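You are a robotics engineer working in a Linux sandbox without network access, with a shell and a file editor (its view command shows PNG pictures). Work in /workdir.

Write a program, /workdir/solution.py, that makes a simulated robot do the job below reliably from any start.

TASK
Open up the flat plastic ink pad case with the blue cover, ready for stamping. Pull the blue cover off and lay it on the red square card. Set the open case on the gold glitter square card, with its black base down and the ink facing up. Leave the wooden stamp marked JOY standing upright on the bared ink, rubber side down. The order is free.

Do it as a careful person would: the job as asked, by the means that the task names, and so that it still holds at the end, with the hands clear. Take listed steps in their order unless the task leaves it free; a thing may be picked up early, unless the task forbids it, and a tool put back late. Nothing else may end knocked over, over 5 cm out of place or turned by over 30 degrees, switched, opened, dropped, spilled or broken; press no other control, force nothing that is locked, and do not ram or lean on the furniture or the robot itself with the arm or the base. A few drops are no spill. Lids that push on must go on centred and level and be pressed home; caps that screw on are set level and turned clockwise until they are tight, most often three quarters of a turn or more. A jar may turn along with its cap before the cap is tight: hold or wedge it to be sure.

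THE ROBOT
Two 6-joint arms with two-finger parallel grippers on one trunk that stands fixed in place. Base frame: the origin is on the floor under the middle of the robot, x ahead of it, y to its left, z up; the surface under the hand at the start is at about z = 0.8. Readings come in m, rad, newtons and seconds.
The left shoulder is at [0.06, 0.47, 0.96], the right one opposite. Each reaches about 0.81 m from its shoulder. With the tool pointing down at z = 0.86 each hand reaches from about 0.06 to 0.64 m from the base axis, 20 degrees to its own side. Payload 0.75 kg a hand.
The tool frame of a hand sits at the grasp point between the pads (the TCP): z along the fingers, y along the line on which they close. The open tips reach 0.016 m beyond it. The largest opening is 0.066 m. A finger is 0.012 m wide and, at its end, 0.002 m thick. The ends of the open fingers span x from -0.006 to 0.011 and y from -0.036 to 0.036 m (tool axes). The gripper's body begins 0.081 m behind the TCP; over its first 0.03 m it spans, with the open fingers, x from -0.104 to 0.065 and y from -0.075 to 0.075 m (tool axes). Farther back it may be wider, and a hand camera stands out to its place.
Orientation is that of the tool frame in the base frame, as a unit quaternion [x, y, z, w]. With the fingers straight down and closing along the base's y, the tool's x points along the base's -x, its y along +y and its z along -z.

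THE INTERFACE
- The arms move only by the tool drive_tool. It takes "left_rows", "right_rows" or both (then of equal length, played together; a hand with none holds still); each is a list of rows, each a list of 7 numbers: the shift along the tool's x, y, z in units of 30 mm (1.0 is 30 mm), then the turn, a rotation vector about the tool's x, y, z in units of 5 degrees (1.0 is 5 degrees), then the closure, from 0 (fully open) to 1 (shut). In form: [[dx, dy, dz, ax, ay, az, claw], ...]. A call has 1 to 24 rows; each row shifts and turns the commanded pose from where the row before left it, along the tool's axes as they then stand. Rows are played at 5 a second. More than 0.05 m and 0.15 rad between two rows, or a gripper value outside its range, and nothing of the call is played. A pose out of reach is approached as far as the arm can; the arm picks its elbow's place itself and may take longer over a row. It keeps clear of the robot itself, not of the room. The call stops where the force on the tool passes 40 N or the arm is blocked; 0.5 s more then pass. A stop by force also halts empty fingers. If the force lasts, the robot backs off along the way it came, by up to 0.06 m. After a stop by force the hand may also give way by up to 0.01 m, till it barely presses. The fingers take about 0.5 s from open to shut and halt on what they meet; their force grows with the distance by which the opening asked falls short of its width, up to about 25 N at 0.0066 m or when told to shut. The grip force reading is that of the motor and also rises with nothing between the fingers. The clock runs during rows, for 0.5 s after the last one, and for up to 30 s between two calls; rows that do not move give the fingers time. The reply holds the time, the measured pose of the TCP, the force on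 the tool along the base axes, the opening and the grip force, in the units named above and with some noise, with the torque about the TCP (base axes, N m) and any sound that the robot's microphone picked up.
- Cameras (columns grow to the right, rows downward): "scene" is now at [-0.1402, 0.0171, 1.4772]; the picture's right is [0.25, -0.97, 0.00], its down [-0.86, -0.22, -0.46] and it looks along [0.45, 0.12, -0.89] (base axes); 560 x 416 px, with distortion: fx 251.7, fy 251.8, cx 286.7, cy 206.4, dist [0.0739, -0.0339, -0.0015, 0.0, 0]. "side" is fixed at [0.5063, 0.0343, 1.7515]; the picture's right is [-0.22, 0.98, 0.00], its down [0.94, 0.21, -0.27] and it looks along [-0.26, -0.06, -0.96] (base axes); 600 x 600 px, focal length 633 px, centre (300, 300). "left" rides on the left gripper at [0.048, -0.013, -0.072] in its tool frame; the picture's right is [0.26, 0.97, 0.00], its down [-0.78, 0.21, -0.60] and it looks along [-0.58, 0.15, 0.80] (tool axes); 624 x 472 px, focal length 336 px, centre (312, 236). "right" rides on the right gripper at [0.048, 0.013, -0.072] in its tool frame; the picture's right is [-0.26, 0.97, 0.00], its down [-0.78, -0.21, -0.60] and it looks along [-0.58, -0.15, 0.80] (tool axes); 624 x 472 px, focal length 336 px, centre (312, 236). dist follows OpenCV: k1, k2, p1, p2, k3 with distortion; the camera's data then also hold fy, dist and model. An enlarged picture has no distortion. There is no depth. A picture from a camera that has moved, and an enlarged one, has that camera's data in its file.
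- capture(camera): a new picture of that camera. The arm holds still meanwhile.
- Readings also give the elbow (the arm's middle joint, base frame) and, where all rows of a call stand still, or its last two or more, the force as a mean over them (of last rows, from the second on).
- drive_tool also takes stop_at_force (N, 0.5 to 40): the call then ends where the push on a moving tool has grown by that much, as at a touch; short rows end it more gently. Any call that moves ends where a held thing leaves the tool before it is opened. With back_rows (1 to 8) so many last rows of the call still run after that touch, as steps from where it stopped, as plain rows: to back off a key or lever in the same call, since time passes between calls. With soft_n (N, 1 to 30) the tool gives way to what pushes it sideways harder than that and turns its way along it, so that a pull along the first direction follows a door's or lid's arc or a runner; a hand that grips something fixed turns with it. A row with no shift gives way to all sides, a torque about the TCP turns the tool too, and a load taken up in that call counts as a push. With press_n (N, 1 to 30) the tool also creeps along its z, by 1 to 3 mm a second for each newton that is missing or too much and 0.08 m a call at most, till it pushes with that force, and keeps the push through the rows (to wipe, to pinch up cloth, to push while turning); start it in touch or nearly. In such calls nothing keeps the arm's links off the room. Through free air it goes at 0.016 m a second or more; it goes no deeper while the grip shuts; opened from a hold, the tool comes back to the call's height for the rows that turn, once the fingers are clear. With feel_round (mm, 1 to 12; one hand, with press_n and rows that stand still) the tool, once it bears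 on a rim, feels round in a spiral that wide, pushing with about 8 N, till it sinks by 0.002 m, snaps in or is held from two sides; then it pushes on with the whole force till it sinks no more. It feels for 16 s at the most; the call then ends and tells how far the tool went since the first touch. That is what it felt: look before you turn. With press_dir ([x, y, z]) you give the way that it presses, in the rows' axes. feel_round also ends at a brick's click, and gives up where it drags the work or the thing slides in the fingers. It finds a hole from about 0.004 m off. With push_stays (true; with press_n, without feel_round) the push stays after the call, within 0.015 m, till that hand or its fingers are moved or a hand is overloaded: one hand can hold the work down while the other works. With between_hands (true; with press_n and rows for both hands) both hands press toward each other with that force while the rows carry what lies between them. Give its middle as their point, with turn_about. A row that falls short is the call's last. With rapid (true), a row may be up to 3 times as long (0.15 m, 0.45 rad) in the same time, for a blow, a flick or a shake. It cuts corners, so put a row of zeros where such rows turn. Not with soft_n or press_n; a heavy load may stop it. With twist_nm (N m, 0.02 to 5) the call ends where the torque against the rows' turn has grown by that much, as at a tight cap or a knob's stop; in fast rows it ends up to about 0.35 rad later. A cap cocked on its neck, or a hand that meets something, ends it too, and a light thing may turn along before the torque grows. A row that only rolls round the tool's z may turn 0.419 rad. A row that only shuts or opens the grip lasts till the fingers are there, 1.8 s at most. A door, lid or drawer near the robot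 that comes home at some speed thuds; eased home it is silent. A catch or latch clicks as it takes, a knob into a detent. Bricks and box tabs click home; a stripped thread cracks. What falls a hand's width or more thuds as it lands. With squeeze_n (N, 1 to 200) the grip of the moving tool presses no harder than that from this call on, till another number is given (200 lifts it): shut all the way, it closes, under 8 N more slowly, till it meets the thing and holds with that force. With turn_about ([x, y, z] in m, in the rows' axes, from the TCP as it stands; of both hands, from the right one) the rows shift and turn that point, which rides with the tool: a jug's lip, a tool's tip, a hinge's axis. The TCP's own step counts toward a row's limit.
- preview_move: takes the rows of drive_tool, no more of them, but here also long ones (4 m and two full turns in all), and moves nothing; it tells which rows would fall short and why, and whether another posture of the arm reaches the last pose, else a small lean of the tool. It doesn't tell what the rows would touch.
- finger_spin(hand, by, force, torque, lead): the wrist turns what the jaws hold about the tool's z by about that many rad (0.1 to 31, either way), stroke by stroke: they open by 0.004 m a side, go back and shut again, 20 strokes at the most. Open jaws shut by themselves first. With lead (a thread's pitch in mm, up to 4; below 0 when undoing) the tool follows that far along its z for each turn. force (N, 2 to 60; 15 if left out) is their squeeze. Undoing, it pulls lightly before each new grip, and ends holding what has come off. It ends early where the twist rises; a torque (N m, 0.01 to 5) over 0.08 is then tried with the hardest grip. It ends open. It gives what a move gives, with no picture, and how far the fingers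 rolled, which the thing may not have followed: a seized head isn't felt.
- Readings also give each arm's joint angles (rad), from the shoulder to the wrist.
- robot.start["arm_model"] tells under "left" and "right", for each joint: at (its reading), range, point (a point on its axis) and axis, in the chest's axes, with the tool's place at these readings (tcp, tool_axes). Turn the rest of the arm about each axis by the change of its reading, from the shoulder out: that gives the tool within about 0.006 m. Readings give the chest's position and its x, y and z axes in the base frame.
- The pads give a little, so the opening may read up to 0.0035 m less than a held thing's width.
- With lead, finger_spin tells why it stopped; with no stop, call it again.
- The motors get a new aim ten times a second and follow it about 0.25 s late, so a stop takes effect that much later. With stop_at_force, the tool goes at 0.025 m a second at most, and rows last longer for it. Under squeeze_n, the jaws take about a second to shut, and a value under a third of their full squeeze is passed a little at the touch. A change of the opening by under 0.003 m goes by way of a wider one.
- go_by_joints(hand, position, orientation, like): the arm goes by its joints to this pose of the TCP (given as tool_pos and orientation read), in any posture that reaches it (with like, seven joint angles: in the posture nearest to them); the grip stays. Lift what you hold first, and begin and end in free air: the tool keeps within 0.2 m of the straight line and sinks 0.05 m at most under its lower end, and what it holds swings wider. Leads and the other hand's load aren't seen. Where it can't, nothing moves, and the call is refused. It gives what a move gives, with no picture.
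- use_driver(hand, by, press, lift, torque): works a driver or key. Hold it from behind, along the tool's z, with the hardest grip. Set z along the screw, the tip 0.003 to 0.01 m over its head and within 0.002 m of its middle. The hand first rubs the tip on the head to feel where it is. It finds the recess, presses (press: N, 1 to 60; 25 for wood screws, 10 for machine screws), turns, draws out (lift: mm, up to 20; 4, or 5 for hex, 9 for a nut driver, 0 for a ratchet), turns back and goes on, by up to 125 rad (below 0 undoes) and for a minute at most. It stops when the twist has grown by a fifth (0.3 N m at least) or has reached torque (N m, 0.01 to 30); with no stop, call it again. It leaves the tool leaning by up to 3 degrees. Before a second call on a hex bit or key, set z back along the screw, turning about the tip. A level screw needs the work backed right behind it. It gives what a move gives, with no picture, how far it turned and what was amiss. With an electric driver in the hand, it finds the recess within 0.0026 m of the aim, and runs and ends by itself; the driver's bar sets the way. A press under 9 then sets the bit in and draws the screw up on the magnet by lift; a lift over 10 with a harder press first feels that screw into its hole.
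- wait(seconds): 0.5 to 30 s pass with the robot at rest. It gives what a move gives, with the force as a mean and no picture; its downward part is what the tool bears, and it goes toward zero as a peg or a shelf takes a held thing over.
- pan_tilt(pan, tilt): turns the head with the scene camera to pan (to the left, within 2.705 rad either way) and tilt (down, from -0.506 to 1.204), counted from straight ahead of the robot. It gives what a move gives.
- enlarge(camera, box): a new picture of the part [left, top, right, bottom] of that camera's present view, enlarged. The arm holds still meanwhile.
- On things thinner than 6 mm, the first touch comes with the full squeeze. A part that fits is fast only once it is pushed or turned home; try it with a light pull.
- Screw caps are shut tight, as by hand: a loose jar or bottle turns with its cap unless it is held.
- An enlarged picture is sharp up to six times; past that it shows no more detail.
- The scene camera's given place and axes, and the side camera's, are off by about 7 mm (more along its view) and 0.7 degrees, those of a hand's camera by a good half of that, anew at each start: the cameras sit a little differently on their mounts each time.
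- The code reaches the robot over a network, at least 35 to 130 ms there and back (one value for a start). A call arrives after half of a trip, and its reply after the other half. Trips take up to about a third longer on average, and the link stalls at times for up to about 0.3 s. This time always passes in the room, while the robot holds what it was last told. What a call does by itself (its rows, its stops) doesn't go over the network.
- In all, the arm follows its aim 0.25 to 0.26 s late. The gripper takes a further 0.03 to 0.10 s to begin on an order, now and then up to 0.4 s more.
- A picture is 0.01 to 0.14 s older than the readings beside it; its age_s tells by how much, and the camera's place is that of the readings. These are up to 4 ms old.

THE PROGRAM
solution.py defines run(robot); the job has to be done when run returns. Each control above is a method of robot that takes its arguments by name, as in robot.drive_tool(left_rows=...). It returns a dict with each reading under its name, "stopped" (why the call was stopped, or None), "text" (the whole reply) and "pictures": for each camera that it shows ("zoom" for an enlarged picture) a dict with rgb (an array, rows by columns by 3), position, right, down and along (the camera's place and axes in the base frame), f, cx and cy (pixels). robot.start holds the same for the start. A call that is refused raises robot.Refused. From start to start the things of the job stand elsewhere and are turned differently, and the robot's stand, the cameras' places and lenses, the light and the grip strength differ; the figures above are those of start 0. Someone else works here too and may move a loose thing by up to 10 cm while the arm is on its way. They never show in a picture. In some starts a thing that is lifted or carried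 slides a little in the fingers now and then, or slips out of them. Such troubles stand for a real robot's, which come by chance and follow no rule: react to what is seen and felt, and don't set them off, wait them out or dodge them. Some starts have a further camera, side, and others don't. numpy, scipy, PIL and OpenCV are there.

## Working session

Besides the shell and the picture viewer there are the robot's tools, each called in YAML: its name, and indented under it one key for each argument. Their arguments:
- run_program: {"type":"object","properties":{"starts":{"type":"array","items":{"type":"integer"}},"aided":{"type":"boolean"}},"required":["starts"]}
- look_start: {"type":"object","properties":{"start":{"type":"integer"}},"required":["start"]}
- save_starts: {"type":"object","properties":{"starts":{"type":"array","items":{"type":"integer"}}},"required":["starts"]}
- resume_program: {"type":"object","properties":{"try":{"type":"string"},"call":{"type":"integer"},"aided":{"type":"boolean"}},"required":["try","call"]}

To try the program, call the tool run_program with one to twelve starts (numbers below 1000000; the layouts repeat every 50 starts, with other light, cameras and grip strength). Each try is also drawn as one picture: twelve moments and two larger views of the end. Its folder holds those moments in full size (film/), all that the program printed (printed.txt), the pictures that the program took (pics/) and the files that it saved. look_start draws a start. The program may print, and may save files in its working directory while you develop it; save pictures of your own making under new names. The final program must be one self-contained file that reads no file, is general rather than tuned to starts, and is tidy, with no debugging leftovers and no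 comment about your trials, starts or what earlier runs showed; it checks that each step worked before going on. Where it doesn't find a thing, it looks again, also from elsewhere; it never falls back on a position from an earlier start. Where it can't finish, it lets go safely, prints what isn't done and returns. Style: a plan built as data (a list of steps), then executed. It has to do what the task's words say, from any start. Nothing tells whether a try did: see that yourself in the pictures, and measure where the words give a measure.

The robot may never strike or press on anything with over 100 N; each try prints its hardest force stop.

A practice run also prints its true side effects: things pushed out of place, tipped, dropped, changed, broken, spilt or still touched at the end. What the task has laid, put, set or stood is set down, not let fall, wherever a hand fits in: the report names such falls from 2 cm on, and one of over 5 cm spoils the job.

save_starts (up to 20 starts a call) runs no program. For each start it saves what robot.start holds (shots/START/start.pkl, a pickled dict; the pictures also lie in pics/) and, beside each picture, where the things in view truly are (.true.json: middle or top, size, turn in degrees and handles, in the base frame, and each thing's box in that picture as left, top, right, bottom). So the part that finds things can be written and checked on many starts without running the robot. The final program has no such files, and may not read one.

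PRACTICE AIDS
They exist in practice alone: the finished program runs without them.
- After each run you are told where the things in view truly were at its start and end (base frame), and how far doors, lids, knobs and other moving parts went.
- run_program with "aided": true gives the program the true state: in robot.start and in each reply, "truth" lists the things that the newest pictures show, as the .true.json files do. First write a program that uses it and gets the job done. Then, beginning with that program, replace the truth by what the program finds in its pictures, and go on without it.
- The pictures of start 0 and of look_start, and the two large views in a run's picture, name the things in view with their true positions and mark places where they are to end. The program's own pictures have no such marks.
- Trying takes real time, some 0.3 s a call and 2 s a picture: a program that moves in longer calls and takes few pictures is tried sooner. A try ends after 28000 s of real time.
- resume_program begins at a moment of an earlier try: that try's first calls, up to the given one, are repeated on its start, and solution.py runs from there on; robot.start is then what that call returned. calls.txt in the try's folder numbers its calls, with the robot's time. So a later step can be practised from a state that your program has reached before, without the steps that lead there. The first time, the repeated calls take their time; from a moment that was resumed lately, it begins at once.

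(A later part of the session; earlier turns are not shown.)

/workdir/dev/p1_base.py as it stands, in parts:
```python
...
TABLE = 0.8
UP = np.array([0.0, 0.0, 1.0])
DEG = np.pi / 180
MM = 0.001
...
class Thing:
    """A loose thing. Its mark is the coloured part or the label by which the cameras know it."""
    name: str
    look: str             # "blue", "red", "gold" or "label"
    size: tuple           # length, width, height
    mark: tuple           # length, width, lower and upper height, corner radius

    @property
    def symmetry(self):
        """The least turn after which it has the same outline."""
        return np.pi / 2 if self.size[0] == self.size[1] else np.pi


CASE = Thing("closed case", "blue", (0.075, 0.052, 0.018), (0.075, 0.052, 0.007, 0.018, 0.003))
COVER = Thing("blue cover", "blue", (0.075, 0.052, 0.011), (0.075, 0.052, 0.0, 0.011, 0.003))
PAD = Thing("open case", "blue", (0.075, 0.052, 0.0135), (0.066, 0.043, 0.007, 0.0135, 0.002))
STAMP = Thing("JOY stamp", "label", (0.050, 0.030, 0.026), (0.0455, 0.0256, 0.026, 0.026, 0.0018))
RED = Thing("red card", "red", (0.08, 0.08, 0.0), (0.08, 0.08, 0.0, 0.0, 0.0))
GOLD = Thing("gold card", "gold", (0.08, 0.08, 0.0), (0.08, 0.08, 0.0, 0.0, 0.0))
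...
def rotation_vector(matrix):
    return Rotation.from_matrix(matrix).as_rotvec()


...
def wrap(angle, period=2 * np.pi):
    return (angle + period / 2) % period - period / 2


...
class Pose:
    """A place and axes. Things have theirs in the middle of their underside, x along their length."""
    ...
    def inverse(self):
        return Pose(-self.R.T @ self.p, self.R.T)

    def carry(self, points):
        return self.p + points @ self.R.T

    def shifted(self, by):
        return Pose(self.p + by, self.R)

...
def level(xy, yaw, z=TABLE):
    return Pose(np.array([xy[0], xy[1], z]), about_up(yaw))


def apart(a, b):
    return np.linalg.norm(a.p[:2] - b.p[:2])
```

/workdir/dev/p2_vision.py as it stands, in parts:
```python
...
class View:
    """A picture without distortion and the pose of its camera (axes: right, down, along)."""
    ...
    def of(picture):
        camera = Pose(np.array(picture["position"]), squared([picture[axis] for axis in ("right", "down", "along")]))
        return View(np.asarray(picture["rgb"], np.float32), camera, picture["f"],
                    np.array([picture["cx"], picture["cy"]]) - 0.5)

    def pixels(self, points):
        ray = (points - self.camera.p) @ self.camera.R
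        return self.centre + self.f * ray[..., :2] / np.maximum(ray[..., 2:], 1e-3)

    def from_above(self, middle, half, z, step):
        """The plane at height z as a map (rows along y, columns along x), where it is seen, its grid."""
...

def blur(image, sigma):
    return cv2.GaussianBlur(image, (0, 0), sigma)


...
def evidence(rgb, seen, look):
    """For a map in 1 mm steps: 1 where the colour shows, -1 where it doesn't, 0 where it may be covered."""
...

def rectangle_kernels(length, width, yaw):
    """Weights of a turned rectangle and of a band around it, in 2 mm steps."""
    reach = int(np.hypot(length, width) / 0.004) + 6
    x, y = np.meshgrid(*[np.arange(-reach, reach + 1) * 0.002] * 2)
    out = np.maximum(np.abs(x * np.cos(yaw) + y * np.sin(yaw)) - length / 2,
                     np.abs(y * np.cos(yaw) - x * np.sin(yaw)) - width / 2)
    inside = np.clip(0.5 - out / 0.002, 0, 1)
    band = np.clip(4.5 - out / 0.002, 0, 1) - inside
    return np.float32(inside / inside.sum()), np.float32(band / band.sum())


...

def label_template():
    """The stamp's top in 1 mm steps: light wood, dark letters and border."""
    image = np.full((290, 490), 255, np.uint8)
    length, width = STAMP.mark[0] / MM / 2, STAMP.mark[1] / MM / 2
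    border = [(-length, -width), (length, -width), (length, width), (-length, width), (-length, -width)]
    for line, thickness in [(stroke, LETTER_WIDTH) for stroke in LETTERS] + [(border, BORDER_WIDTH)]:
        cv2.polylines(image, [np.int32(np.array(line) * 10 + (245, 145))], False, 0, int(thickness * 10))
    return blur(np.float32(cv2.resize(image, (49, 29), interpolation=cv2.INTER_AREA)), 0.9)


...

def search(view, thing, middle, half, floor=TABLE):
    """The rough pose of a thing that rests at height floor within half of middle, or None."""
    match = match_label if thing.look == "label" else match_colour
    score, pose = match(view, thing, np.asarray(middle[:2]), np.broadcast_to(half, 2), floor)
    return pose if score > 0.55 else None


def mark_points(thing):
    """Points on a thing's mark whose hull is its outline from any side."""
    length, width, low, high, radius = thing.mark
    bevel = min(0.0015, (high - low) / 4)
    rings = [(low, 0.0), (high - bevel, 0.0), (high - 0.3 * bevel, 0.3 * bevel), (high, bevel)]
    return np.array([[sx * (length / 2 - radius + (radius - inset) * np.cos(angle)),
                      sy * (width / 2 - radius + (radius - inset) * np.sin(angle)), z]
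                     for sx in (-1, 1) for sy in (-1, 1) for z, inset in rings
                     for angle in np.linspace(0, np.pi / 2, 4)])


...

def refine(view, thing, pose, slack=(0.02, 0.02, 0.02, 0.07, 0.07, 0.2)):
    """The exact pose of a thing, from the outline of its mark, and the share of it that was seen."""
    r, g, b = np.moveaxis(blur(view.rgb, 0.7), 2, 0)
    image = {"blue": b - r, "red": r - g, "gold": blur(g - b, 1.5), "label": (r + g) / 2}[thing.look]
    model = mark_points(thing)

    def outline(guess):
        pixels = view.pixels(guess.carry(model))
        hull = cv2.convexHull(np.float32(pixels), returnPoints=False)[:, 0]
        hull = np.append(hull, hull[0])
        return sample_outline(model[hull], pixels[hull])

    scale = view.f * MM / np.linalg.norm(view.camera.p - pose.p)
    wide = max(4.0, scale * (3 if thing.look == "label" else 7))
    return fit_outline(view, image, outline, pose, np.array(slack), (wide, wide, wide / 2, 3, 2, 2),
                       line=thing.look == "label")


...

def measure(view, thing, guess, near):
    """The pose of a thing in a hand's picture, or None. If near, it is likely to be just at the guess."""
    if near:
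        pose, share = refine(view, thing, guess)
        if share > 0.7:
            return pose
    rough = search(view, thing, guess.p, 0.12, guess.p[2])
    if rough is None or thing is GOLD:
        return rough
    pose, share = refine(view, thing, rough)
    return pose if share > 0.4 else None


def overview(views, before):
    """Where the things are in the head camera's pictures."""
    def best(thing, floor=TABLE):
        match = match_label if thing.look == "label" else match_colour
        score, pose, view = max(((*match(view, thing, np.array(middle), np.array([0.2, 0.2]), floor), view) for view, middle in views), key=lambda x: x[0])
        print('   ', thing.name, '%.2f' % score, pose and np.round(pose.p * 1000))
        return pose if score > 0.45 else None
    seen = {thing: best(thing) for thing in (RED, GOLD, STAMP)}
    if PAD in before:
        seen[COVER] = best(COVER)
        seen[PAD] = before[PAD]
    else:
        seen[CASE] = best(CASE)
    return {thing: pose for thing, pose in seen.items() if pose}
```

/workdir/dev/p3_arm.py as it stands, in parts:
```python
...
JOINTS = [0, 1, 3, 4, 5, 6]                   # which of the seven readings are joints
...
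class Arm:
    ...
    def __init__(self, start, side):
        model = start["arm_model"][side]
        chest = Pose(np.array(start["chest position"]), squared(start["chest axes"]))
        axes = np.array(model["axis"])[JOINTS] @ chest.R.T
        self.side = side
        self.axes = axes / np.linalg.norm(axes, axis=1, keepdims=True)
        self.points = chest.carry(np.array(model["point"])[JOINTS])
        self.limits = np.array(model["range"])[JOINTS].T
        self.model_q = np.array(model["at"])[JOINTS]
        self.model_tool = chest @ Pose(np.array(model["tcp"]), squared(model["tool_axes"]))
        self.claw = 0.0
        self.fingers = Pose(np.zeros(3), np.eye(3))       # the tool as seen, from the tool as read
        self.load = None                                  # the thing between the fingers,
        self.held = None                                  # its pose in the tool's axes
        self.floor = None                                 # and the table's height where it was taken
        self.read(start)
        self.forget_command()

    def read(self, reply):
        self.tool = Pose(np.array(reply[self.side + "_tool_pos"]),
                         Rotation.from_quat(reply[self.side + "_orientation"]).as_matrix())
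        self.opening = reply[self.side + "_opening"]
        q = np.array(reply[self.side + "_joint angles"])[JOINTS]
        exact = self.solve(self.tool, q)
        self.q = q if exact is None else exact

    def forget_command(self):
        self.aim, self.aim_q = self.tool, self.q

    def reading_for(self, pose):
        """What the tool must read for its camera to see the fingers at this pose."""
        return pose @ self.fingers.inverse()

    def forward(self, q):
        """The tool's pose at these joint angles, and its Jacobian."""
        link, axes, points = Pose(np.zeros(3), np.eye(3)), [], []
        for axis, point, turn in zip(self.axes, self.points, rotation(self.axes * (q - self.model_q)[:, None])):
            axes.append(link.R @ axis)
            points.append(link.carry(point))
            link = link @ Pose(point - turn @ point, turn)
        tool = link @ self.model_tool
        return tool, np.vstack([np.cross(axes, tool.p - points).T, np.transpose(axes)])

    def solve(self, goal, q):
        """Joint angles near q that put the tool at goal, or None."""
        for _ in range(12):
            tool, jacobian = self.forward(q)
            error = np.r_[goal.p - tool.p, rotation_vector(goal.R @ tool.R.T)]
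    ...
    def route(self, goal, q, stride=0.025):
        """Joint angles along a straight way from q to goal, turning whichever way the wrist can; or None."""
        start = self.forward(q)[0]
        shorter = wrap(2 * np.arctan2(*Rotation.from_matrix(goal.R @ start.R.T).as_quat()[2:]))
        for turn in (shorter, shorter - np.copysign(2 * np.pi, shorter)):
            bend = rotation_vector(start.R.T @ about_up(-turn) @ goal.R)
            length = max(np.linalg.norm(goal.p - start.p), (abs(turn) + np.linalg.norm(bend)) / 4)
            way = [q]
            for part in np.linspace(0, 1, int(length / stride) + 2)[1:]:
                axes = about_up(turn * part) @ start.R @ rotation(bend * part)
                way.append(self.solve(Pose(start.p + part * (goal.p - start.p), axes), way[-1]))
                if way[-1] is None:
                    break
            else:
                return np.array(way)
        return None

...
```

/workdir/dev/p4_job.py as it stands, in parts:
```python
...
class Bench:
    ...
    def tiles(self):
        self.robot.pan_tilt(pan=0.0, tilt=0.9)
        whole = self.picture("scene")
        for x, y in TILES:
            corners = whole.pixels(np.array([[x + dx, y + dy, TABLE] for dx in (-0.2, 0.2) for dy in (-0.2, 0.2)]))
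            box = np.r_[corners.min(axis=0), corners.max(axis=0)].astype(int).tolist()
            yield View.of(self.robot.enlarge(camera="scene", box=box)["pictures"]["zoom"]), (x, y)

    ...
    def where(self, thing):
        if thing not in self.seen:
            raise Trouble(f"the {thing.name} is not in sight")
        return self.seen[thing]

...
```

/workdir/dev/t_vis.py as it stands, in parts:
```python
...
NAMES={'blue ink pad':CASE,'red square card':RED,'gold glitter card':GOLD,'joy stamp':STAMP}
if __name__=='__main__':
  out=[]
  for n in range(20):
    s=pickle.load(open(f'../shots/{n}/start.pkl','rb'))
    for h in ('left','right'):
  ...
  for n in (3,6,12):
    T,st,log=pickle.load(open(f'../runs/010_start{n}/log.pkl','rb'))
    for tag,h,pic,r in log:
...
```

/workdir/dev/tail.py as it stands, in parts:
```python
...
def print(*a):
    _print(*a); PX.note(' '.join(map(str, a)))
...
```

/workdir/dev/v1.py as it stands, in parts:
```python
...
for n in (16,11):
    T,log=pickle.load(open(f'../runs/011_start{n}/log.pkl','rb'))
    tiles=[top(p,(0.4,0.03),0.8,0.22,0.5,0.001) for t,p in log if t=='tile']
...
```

View /workdir/pics/m.png

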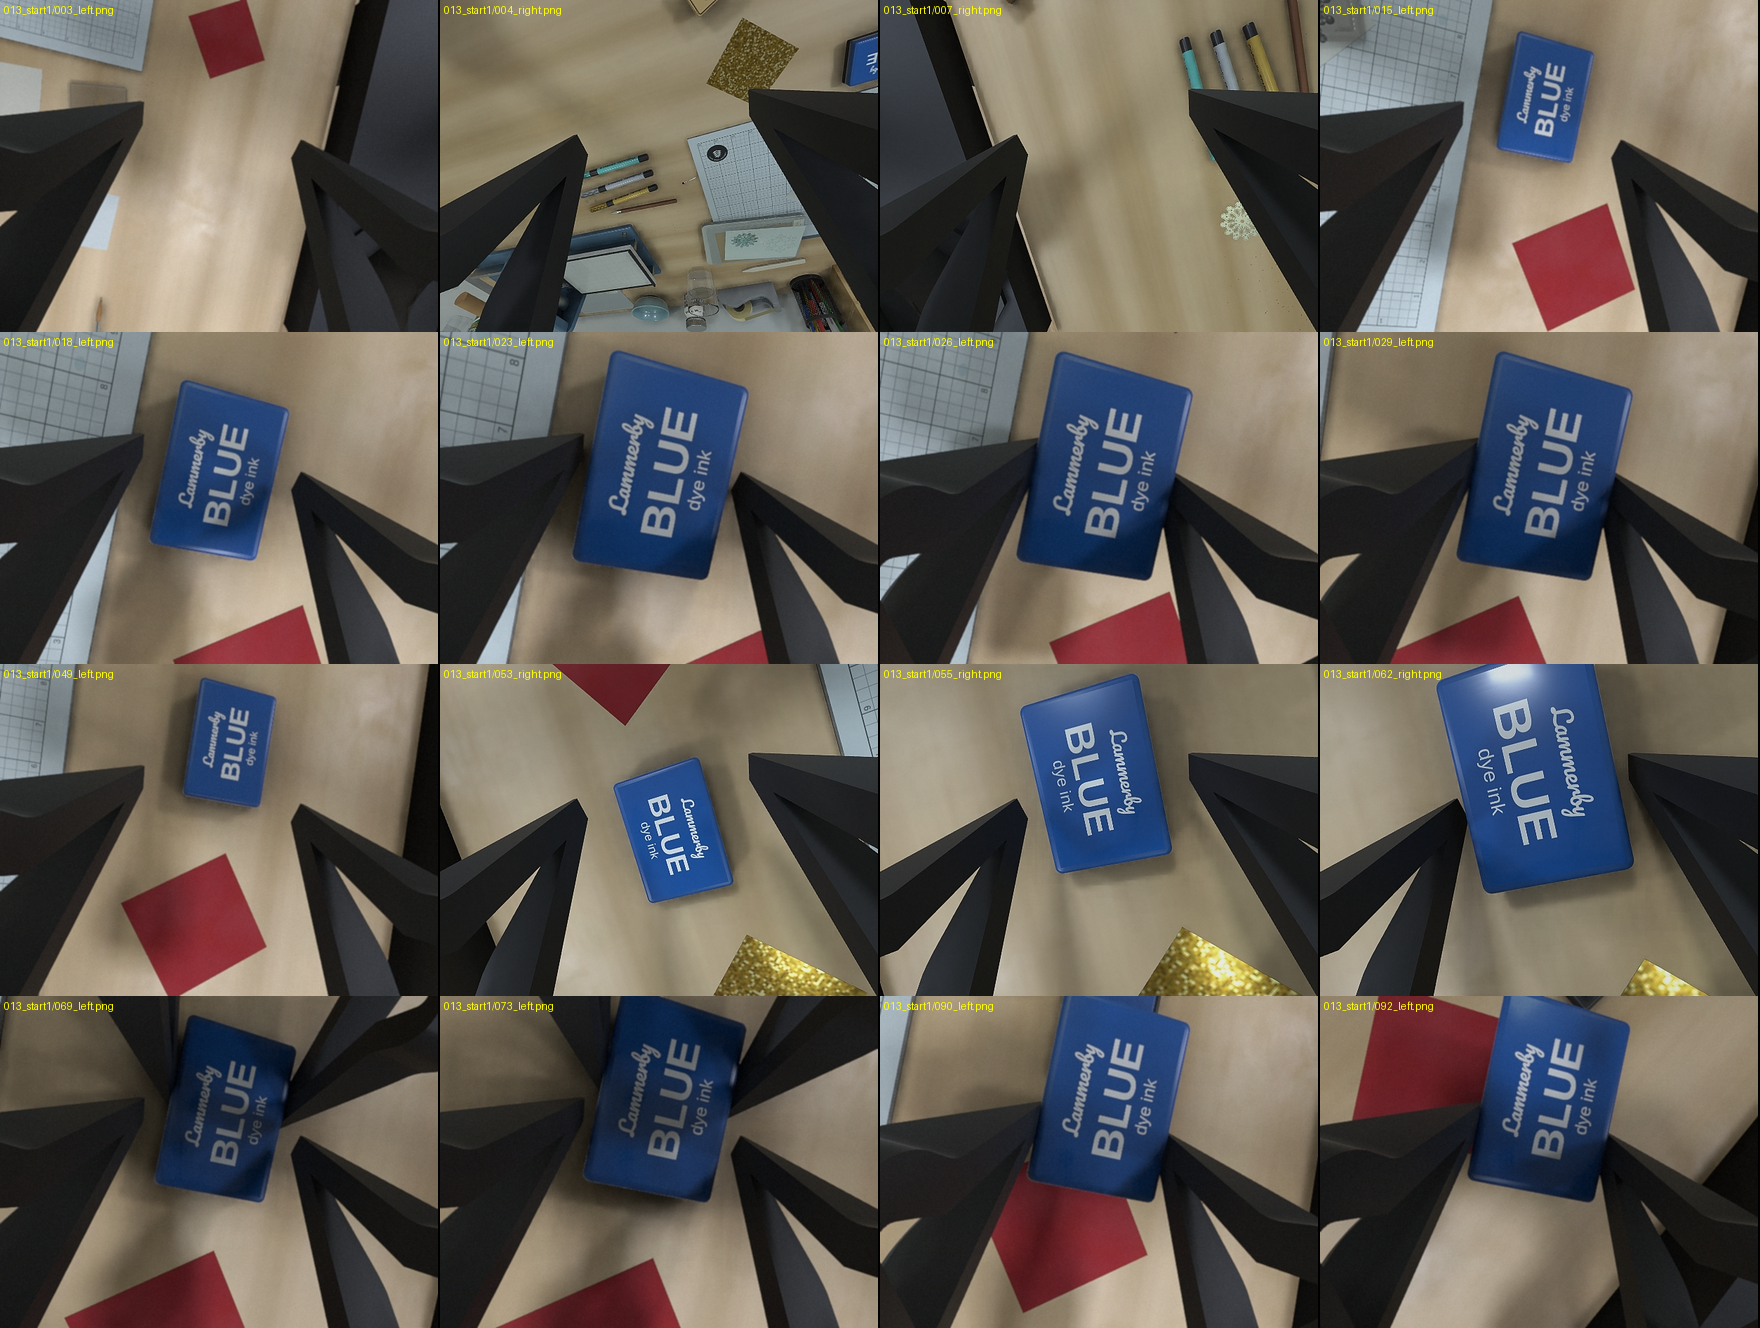

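```bash
cd /workdir; cat > dev/lib.py <<'E'
import pickle,sys,glob,time,re
for _f in ('p1_base','p2_vision'): exec(open(f'/workdir/dev/{_f}.py').read())
np.set_printoptions(precision=1,suppress=True,linewidth=200)
def unpack(v): return View(np.float32(v[0]),Pose(v[1],v[2]),v[3],v[4])
def load(run): return pickle.load(open(glob.glob(f'/workdir/runs/{run}*/log.pkl')[0],'rb'))
THINGS={t.name:t for t in (CASE,COVER,PAD,STAMP,RED,GOLD)}
TN = {'closed case': 'blue ink pad', 'open case': 'blue ink pad', 'blue cover': 'blue ink pad lid', 'JOY stamp': 'joy stamp', 'red card': 'red square card', 'gold card': 'gold glitter card'}
def save(name,im): cv2.imwrite('/workdir/pics/'+name,np.uint8(np.clip(im,0,255))[...,::-1])
E
cd dev; python - <<'E'
from lib import *
L=load('013'); h=[e for e in L if e[0]=='head'][-1]
v=unpack(h[2][1][0])
a,_,_=v.from_above((0.37,0.15),(0.075,0.125),0.8135,0.00025)
a=a[::-1].transpose(1,0,2)[::-1]
save('a.png',a); print(a.shape)
E
```

```text
(600, 1000, 3)
```

View /workdir/pics/a.png

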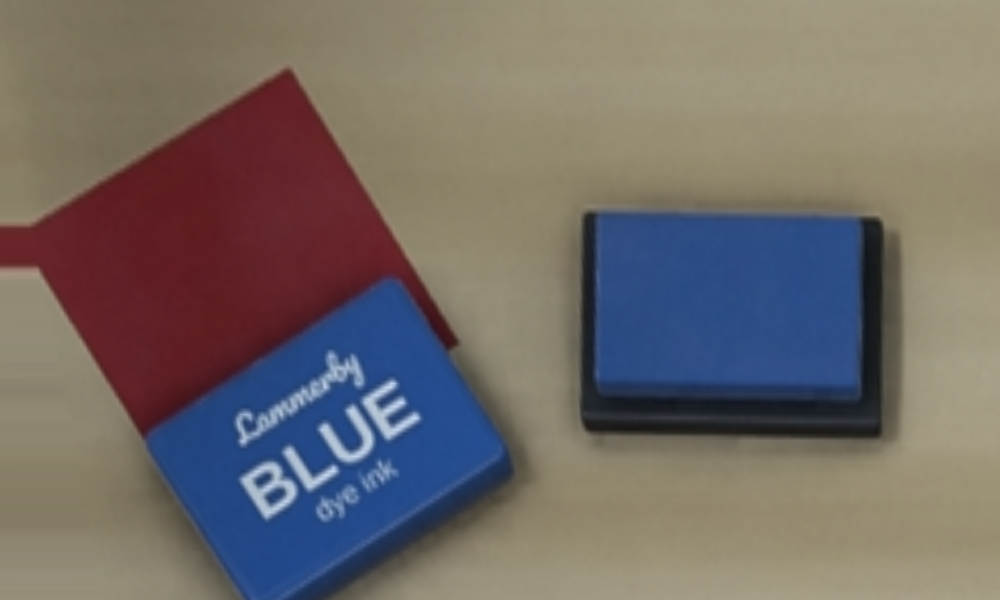

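```bash
cd /workdir/dev; cat > gold.py <<'E'
from lib import *
import json
def gold_views():
    out=[]
    for n in (3,6,12):
        T,st,log=pickle.load(open(f'../runs/010_start{n}/log.pkl','rb'))
        for tag,h,pic,r in log:
            if tag=='gold' and r is not None: out.append((f'{n}{h}',View.of(pic),T['gold glitter card']))
    for n in (1,7,11,16):
        T,log=pickle.load(open(f'../runs/011_start{n}/log.pkl','rb'))
        out.append((f'{n}tile',View.of(log[2][1]),T['gold glitter card']))
    for n in range(20):
        s=pickle.load(open(f'../shots/{n}/start.pkl','rb'))
        for h in ('left','right'):
            th=[t for t in json.load(open(f'../shots/{n}/pics/000_{h}.true.json'))['things'] if t['name']=='gold glitter card']
            if th:
                v=View.of(s['pictures'][h]); u=v.pixels(np.array(th[0]['centre']))
                if 60<u[0]<560 and 50<u[1]<300: out.append((f's{n}{h}',v,th[0]))
    return out
if __name__=='__main__':
    V=gold_views(); print(len(V)); tiles=[]
    for name,v,t in V[:36]:
        rgb,seen,grid=v.from_above(t['centre'][:2],(0.1,0.1),TABLE,MM)
        e=evidence(rgb,seen,'gold'); im=np.hstack([rgb,np.dstack([(e+1)*127]*3)]).copy(); cv2.putText(im,name,(2,12),0,0.45,(255,0,0)); tiles.append(im)
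    while len(tiles)%4: tiles.append(tiles[0]*0)
    save('a.png',np.vstack([np.hstack(tiles[i:i+4]) for i in range(0,len(tiles),4)]))
E
python gold.py
```

```text
36
```

View /workdir/pics/a.png

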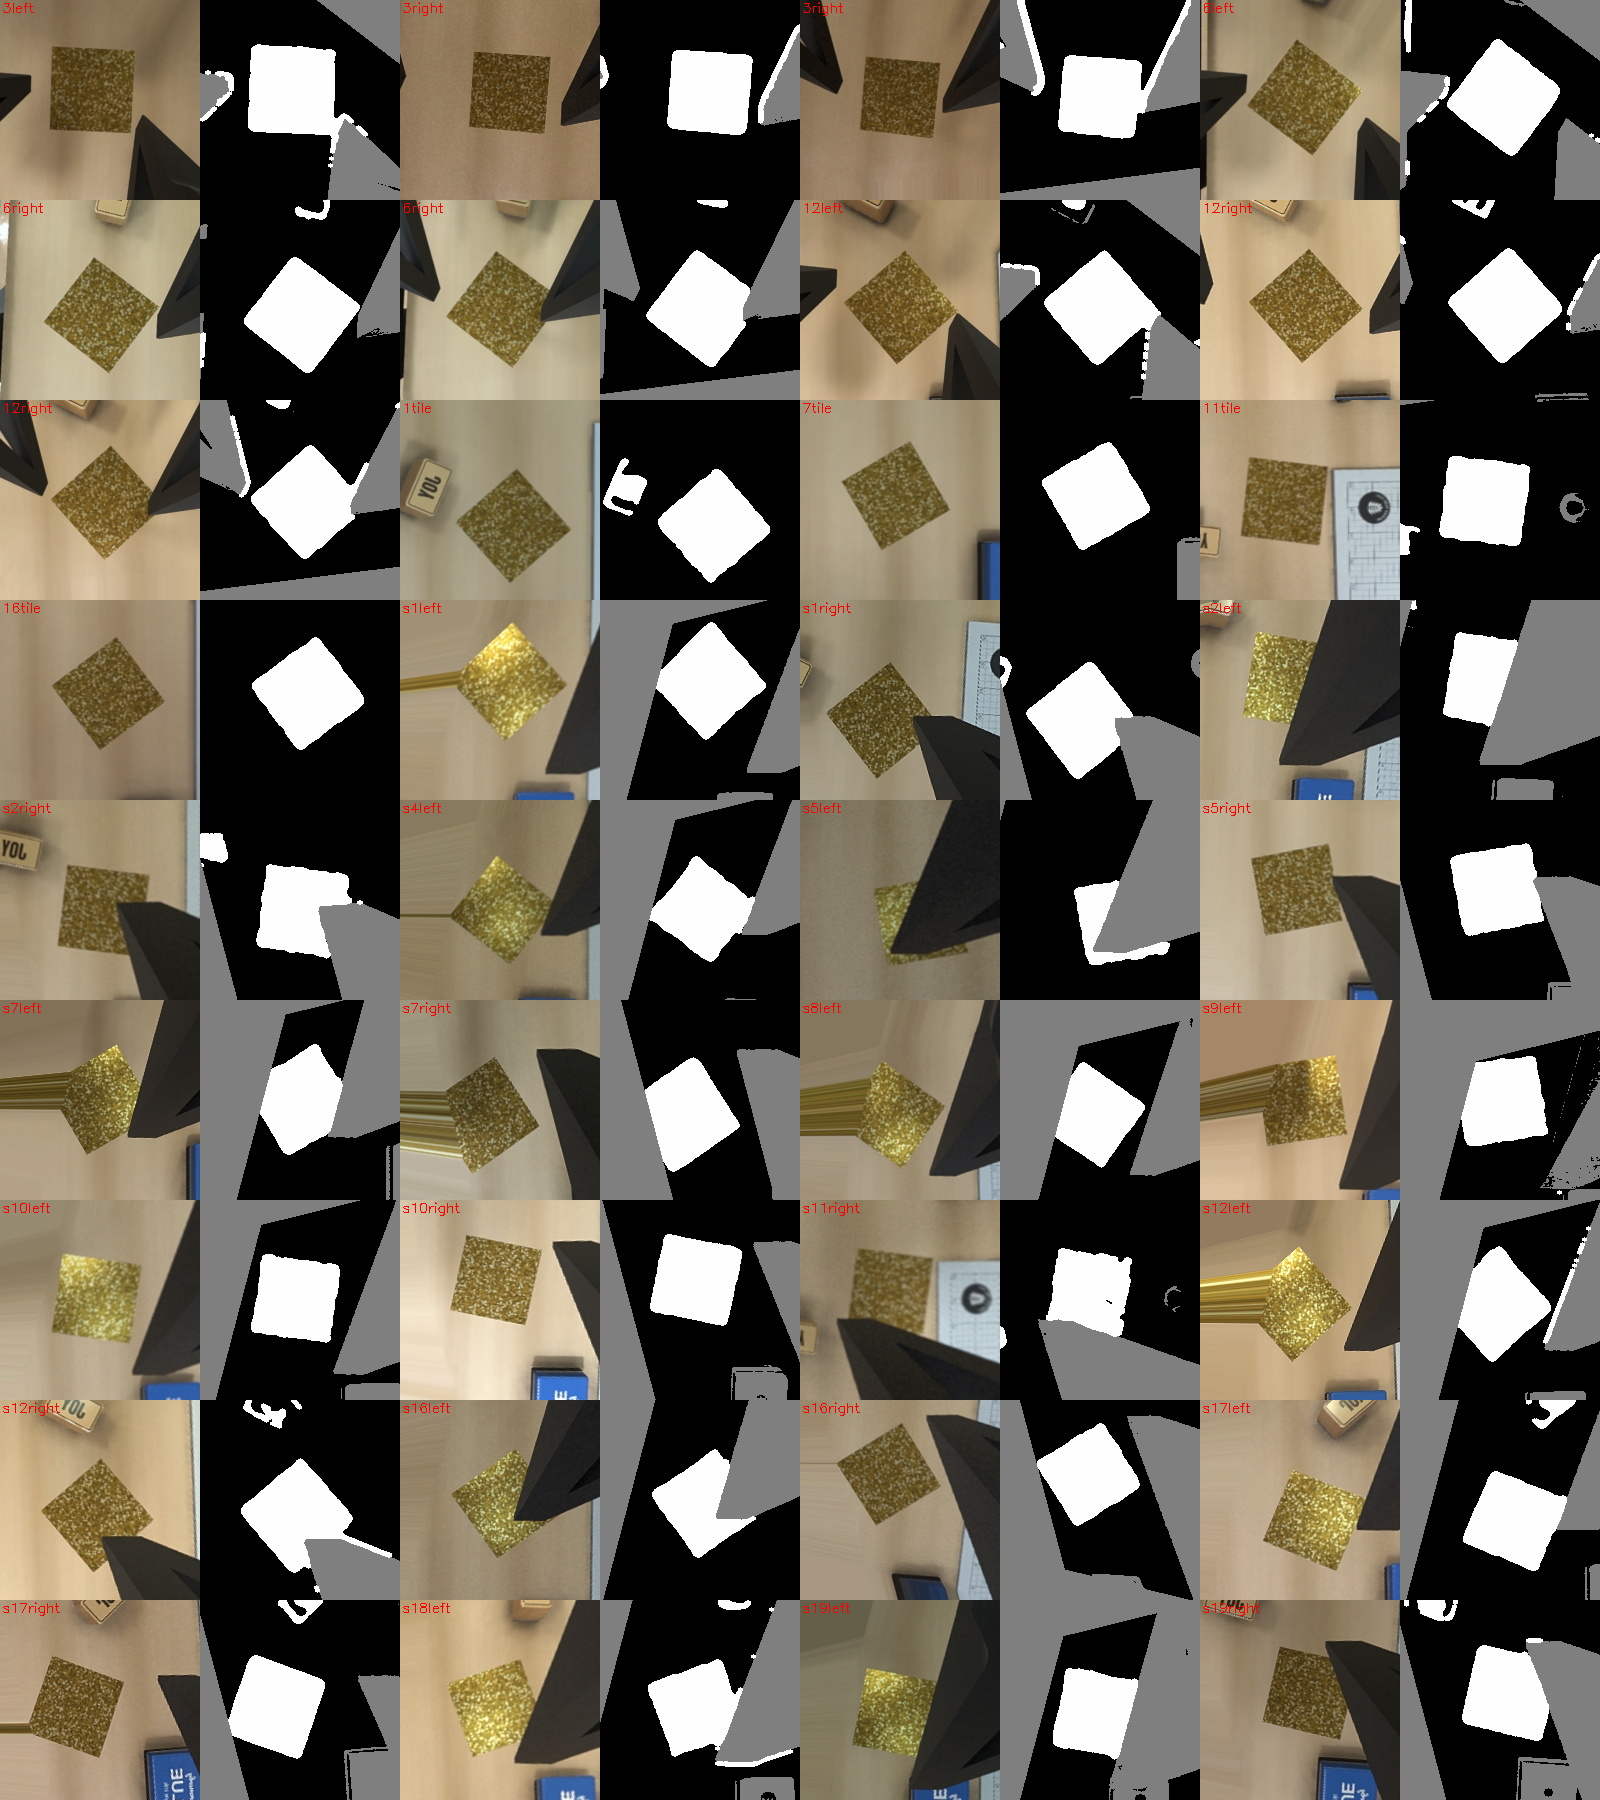

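```bash
cd /workdir; python - <<'E'
p='/workdir/dev/p1_base.py'; s=open(p).read()
s=s.replace('''# "blue", "red", "gold" or "label"''','''# "cover", "ink", "red", "gold" or "label"''')
s=s.replace('CASE = Thing("closed case", "blue"','CASE = Thing("closed case", "cover"').replace('COVER = Thing("blue cover", "blue"','COVER = Thing("blue cover", "cover"')
s=s.replace('PAD = Thing("open case", "blue", (0.075, 0.052, 0.0135), (0.066, 0.043, 0.007, 0.0135, 0.002))','PAD = Thing("open case", "ink", (0.075, 0.052, 0.0135), (0.066, 0.043, 0.009, 0.0135, 0.002))')
open(p,'w').write(s)

p='/workdir/dev/p2_vision.py'; s=open(p).read()
a=s.index('def blur(image'); b=s.index('def rectangle_kernels')
s=s[:a].rstrip('\n')+'''

    def without(self, thing, pose):
        """The view with a thing blacked out, so that it counts as hiding what is behind it."""
        length, width, height = np.add(thing.size, 0.002)
        corners = np.array(list(product((-length / 2, length / 2), (-width / 2, width / 2), (0, height))))
        outline = cv2.convexHull(np.int32(self.pixels(pose.carry(corners)).round()))
        return replace(self, rgb=cv2.fillConvexPoly(self.rgb.copy(), outline, (0, 0, 0)))


def blur(image, sigma):
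    return cv2.GaussianBlur(image, (0, 0), sigma)


def disc(size):
    return cv2.getStructuringElement(cv2.MORPH_ELLIPSE, (size, size))


def reshaped(mask, operation, size):
    return cv2.morphologyEx(np.uint8(mask), operation, disc(size)) > 0


def evidence(rgb, seen, look):
    """For a map in 1 mm steps: 1 where a look shows, -1 where it doesn't, 0 where it may be hidden."""
    r, g, b = np.moveaxis(blur(rgb, 0.8), 2, 0)
    grey = rgb.mean(axis=2)
    wood = seen & (r > 1.15 * b) & (grey > 45)
    if wood.sum() < 100:
        return np.zeros(seen.shape, np.float32)
    blue = reshaped((b - r > 0.22 * (b + r + 20)) & (b - g > 0.1 * (b + g + 20)), cv2.MORPH_CLOSE, 9)
    hidden = blue | (grey < 0.42 * np.median(grey[wood]))
    if look == "red":
        shows = r - g > 0.3 * (r + g + 20)
    elif look == "gold":
        yellow = blur((g - b) / (g + b + 20), 1.2)
        sparkle = np.abs(blur(grey, 0.6) - blur(grey, 2.0)) / (blur(grey, 2.0) + 10)
        sparkle = cv2.medianBlur(np.uint8(np.minimum(blur(sparkle, 1.0) * 1000, 255)), 7) / 1000
        shows = (yellow - np.median(yellow[wood]) + 3 * sparkle > 0.2) & (sparkle > 0.012) & (yellow > 0.1)
        shows &= r - g < 0.3 * (r + g + 20)
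        hidden = reshaped(hidden & ~shows, cv2.MORPH_DILATE, 5)
        shows = reshaped(shows | hidden | ~seen, cv2.MORPH_ERODE, 5) & ~hidden
    else:
        count, patches = cv2.connectedComponents(np.uint8(blue & seen))
        strokes = reshaped(blue, cv2.MORPH_ERODE, 5) & (cv2.morphologyEx(r, cv2.MORPH_TOPHAT, disc(9)) > 0.3 * b)
        lettered = (np.bincount(patches[strokes], minlength=count) > 80)[patches]
        shows = blue & (lettered == (look == "cover"))
    return np.float32(np.where(shows, 1, np.where(hidden, 0, -1)) * seen)


'''+s[b:]
a=s.index('def rectangle_kernels'); b=s.index('def label_template')
s=s[:a]+'''def rectangle_kernels(length, width, yaw, step):
    """Weights of a turned rectangle and of a band around it."""
    reach = int((np.hypot(length, width) / 2 + 0.012) / step)
    x, y = np.meshgrid(*[np.arange(-reach, reach + 1) * step] * 2)
    out = np.maximum(np.abs(x * np.cos(yaw) + y * np.sin(yaw)) - length / 2,
                     np.abs(y * np.cos(yaw) - x * np.sin(yaw)) - width / 2)
    inside = np.clip(0.5 - out / step, 0, 1)
    band = np.clip(0.5 - (out - 0.008) / step, 0, 1) - inside
    return np.float32(inside / inside.sum()), np.float32(band / band.sum())


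def match_colour(view, thing, middle, half, floor):
    """The place of a coloured mark that most of the picture speaks for and little against, with a score."""
    length, width, low, high, _ = thing.mark
    rgb, seen, grid = view.from_above(middle, np.add(half, 0.06), floor + (low + high) / 2, MM)
    votes = evidence(rgb, seen, thing.look)
    allowed = (np.abs(grid[..., :2] - middle) <= half).all(axis=2)
    best = (0.0, None)
    for step, yaws in ((2, np.arange(0, thing.symmetry, 4 * DEG)), (1, np.arange(-3, 4) * DEG)):
        pro, contra = (blur(np.maximum(sign * votes, 0), 0.4 * step)[::step, ::step] for sign in (1, -1))
        best, yaws = (0.0, None), yaws + (best[1].yaw if best[1] else 0)
        for yaw in yaws:
            inside, band = rectangle_kernels(length, width, yaw, step * MM)
            shown, missing, framed, spilt = (cv2.filter2D(image, -1, kernel, borderType=cv2.BORDER_CONSTANT)
                                             for kernel in (inside, band) for image in
                                             ((pro, contra) if kernel is inside else (contra, pro)))
            score = (shown + framed / 2 - missing - spilt / 2) / 1.5
            score *= allowed[::step, ::step] & (shown > 0.12) & (missing < 0.3 * shown) & (spilt < 0.45)
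            at = np.unravel_index(score.argmax(), score.shape)
            if score[at] > best[0]:
                best = (score[at], level(grid[::step, ::step][at], yaw, floor))
        if best[1] is None:
            break
    return best


'''+s[b:]
a=s.index('def search('); b=s.index('def mark_points')
s=s[:a]+'''def search(view, thing, middle, half, floor=TABLE):
    """A score and the rough pose (or None) of a thing that rests at height floor within half of middle."""
    match, least = (match_label, 0.6) if thing.look == "label" else (match_colour, 0.2)
    score, pose = match(view, thing, np.asarray(middle[:2]), np.broadcast_to(half, 2), floor)
    return (score, pose) if score > least else (0.0, None)


'''+s[b:]
s=s.replace('''def refine(view, thing, pose, slack=(0.02, 0.02, 0.02, 0.07, 0.07, 0.2)):
    """The exact pose of a thing, from the outline of its mark, and the share of it that was seen."""
    r, g, b = np.moveaxis(blur(view.rgb, 0.7), 2, 0)
    image = {"blue": b - r, "red": r - g, "gold": blur(g - b, 1.5), "label": (r + g) / 2}[thing.look]
''','''def refine(view, thing, pose, slack):
    """The exact pose of a thing, from the outline of its mark, and the share of it that was seen."""
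    r, g, b = np.moveaxis(blur(view.rgb, 0.7), 2, 0)
    image = {"cover": b - r, "ink": b - r, "red": r - g, "label": (r + g) / 2}[thing.look]
''')
a=s.index('def measure(')
s=s[:a]+'''# How far a fit may shift (x, y, z) and turn (about x, y, z) from where it begins.
ANYHOW = (0.02, 0.02, 0.02, 0.1, 0.1, 0.2)
LEVEL = (0.005, 0.005, 0.004, 0.002, 0.002, 0.05)
ON_THE_TABLE = (0.005, 0.005, 0.0001, 0.001, 0.001, 0.05)


def locate(view, thing, middle, half, floor, slack):
    """A score and the pose (or None) of a thing, made exact by its outline where enough of that shows."""
    score, pose = search(view, thing, middle, half, floor)
    if pose and thing is not GOLD:
        exact, share = refine(view, thing, pose, slack)
        if share > 0.35:
            return score, exact
    return score, pose


def overview(views, base):
    """Where the things are in these (view, middle, half), given where the case's base last was, if known."""
    def find(thing, floor=TABLE):
        fits = [(*locate(view, thing, middle, half, floor, ON_THE_TABLE), view) for view, middle, half in views]
        return max(fits, key=lambda fit: fit[0])[1:]

    stamp, view = find(STAMP)
    if stamp:
        views = [(each.without(STAMP, stamp), middle, half) for each, middle, half in views]
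    seen = {thing: find(thing)[0] for thing in (RED, GOLD, PAD, COVER)} | {STAMP: stamp}
    if stamp and seen[PAD]:
        ray = view.camera.p - stamp.p - UP * STAMP.size[2]
        on_ink = stamp.shifted(ray / ray[2] * PAD.size[2])
        if apart(on_ink, seen[PAD]) < 0.035:
            seen[STAMP] = on_ink
    if seen[COVER] and not seen[PAD] and (base is None or apart(seen[COVER], base) < 0.04):
        seen[CASE], seen[COVER] = find(CASE)[0], None
    return {thing: pose for thing, pose in seen.items() if pose}
'''
open(p,'w').write(s)

p='/workdir/dev/p3_arm.py'; s=open(p).read()
a=s.index('        self.claw = 0.0'); b=s.index('    def forward(self, q):')
s=s[:a]+'''        self.claw = 0.0
        self.skew = np.eye(3)             # turns the tool's axes as they are read into the true ones
        self.fingers = np.zeros(3)        # how far off its reading the hand's camera sees the tool
        self.floor = TABLE                # the height at which this arm last met the table
        self.load = self.held = None      # the thing between the fingers, and its pose in tool axes
        self.read(start)
        self.forget_command()

    def read(self, reply):
        self.reading = Pose(np.array(reply[self.side + "_tool_pos"]),
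                            Rotation.from_quat(reply[self.side + "_orientation"]).as_matrix())
        self.opening = reply[self.side + "_opening"]
        q = np.array(reply[self.side + "_joint angles"])[JOINTS]
        exact = self.solve(self.reading, q)
        self.q = q if exact is None else exact

    def forget_command(self):
        self.aim, self.aim_q = self.reading, self.q

    @property
    def tool(self):
        return Pose(self.reading.p, self.skew @ self.reading.R)

    def corrected(self, view):
        """A view of this hand's camera, placed so that it sees the fingers just where the tool is."""
        mount = (self.reading.inverse() @ view.camera).shifted(-self.fingers)
        return replace(view, camera=self.tool @ mount)

    def straighten(self, seen, axes):
        """Correct the tool's axes, given the true axes of a thing that it has seen; returns its pose then."""
        in_tool = self.tool.inverse() @ seen
        skew = axes @ seen.R.T @ self.skew
        if np.linalg.norm(rotation_vector(skew)) < 11 * DEG:
            self.skew = skew
        return self.tool @ in_tool

'''+s[b:]
s=s.replace('''        start = self.forward(q)[0]
        shorter''','''        start, goal = self.forward(q)[0], Pose(goal.p, self.skew.T @ goal.R)
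        shorter''')
open(p,'w').write(s)
E
cd dev; cat > t2.py <<'E'
from lib import *
from gold import gold_views
for n in (1,7,11,16):
    T,log=pickle.load(open(f'../runs/011_start{n}/log.pkl','rb')); t0=time.time()
    views=[(View.of(p),(0.39,y),0.17) for (tag,p),y in zip(log[1:4],(-0.27,0.03,0.33))]
    s=overview(views,None)
    print(n,'%.1fs'%(time.time()-t0),*['%s %s %.1f |'%(t.name,(p.p-T[TN[t.name]]['centre'])[:2]*1000,wrap(p.yaw-T[TN[t.name]]['yaw']*DEG,t.symmetry)/DEG) for t,p in s.items()])
L=load('013')
for e in L:
    if e[0]=='head':
        T=e[-1]; s=overview([(unpack(v),m,0.17) for v,m in e[2]],None)
        print(*['%s %s %.1f |'%(t.name,(p.p-T[TN[t.name]]['centre'])[:2]*1000,wrap(p.yaw-T[TN[t.name]]['yaw']*DEG,t.symmetry)/DEG) for t,p in s.items()])
    else:
        t=THINGS[e[3]]; v=unpack(e[2]); sc,p=locate(v,t,e[4][0],0.12,e[4][0][2],ANYHOW); print(e[1],t.name,'%.2f'%sc,p and (p.p-e[4][0])*1000, 'as ink %.2f'%search(v,PAD,e[4][0],0.12,e[4][0][2])[0])
o=[]
for name,v,t in gold_views():
    sc,p=search(v,GOLD,t['centre'],0.12); o.append('%s %.2f %s'%(name,sc,p and '%.0f'%(wrap(p.yaw-t['yaw']*DEG,np.pi/2)/DEG)))
print(o)
E
python t2.py
```

```text
1 7.0s red card [ 9.4 30.1] 1.1 | gold card [13. 25.] 1.0 | JOY stamp [10.5 22.9] 0.6 | closed case [13.2 28.6] 0.2 |
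7 6.9s red card [-3.1 -5.5] -0.3 | gold card [-4. -5.] 0.0 | JOY stamp [-6.2 -4.7] -1.3 | closed case [-6.4 -4.9] -0.3 |
11 7.3s red card [-4.9  2.6] -1.9 | gold card [-16.   1.] -1.0 | JOY stamp [-13.5   2.1] -2.6 | closed case [-7.9 -0.7] -2.3 |
16 7.7s red card [ 8.5 -5. ] 0.3 | gold card [ 8. -7.] 0.0 | JOY stamp [ 7.9 -9.2] -0.8 | closed case [10.3 -4.9] -0.2 |
red card [ 9.4 30. ] 1.1 | gold card [13. 25.] 1.0 | JOY stamp [10.5 23. ] 0.7 | closed case [13.1 28.7] 0.3 |
13 closed case 0.92 [ -9.5 -30.2   1.3] as ink 0.00
16 closed case 0.94 [-2.2  0.7  0.4] as ink 0.00
20 closed case 0.88 [-0.7  0.6 -0.2] as ink 0.00
23 closed case 0.88 [-1.4  0.5 -0.6] as ink 0.00
25 closed case 0.87 [-0.3 -0.1 -0.1] as ink 0.00
red card [ 9.4 30.1] 1.1 | gold card [13. 25.] 1.0 | JOY stamp [10.5 23. ] 0.7 | closed case [15.6 27.8] 1.5 |
42 closed case 0.91 [ -8.6 -29.   -0.8] as ink 0.00
45 closed case 0.76 [ -4.5 -25.8  11.6] as ink 0.00
47 closed case 0.90 [-1.1 -1.1  1.1] as ink 0.00
53 closed case 0.75 [-0.1 -0.6 -0.3] as ink 0.00
59 closed case 0.81 [-2.4  3.2  1.5] as ink 0.00
63 closed case 0.75 [-0.5  0.8 -0.3] as ink 0.00
77 blue cover 0.79 [-0.2  0.5 -0.4] as ink 0.00
79 red card 0.49 [-21.8 -22.2  14.7] as ink 0.00
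red card [11.9 30.6] 0.6 | gold card [13. 25.] 1.0 | open case [12.4 27.2] 1.4 | blue cover [ 9.9 28.7] 0.9 | JOY stamp [10.5 23. ] 0.7 |
['3left 0.89 4', '3right 0.87 5', '3right 0.79 6', '6left 0.91 1', '6right 0.90 1', '6right 0.84 1', '12left 0.94 -1', '12right 0.95 -1', '12right 0.90 -2', '1tile 0.96 1', '7tile 0.94 0', '11tile 0.94 -1', '16tile 0.96 0', 's1left 0.91 0', 's1right 0.84 3', 's2left 0.59 1', 's2right 0.78 1', 's4left 0.75 2', 's5left 0.39 2', 's5right 0.86 2', 's7left 0.74 0', 's7right 0.80 -4', 's8left 0.70 0', 's9left 0.80 1', 's10left 0.85 -2', 's10right 0.86 -1', 's11right 0.66 0', 's12left 0.81 -2', 's12right 0.87 -1', 's16left 0.70 2', 's16right 0.77 10', 's17left 0.85 1', 's17right 0.90 -3', 's18left 0.74 -4', 's19left 0.71 2', 's19right 0.79 3']
```

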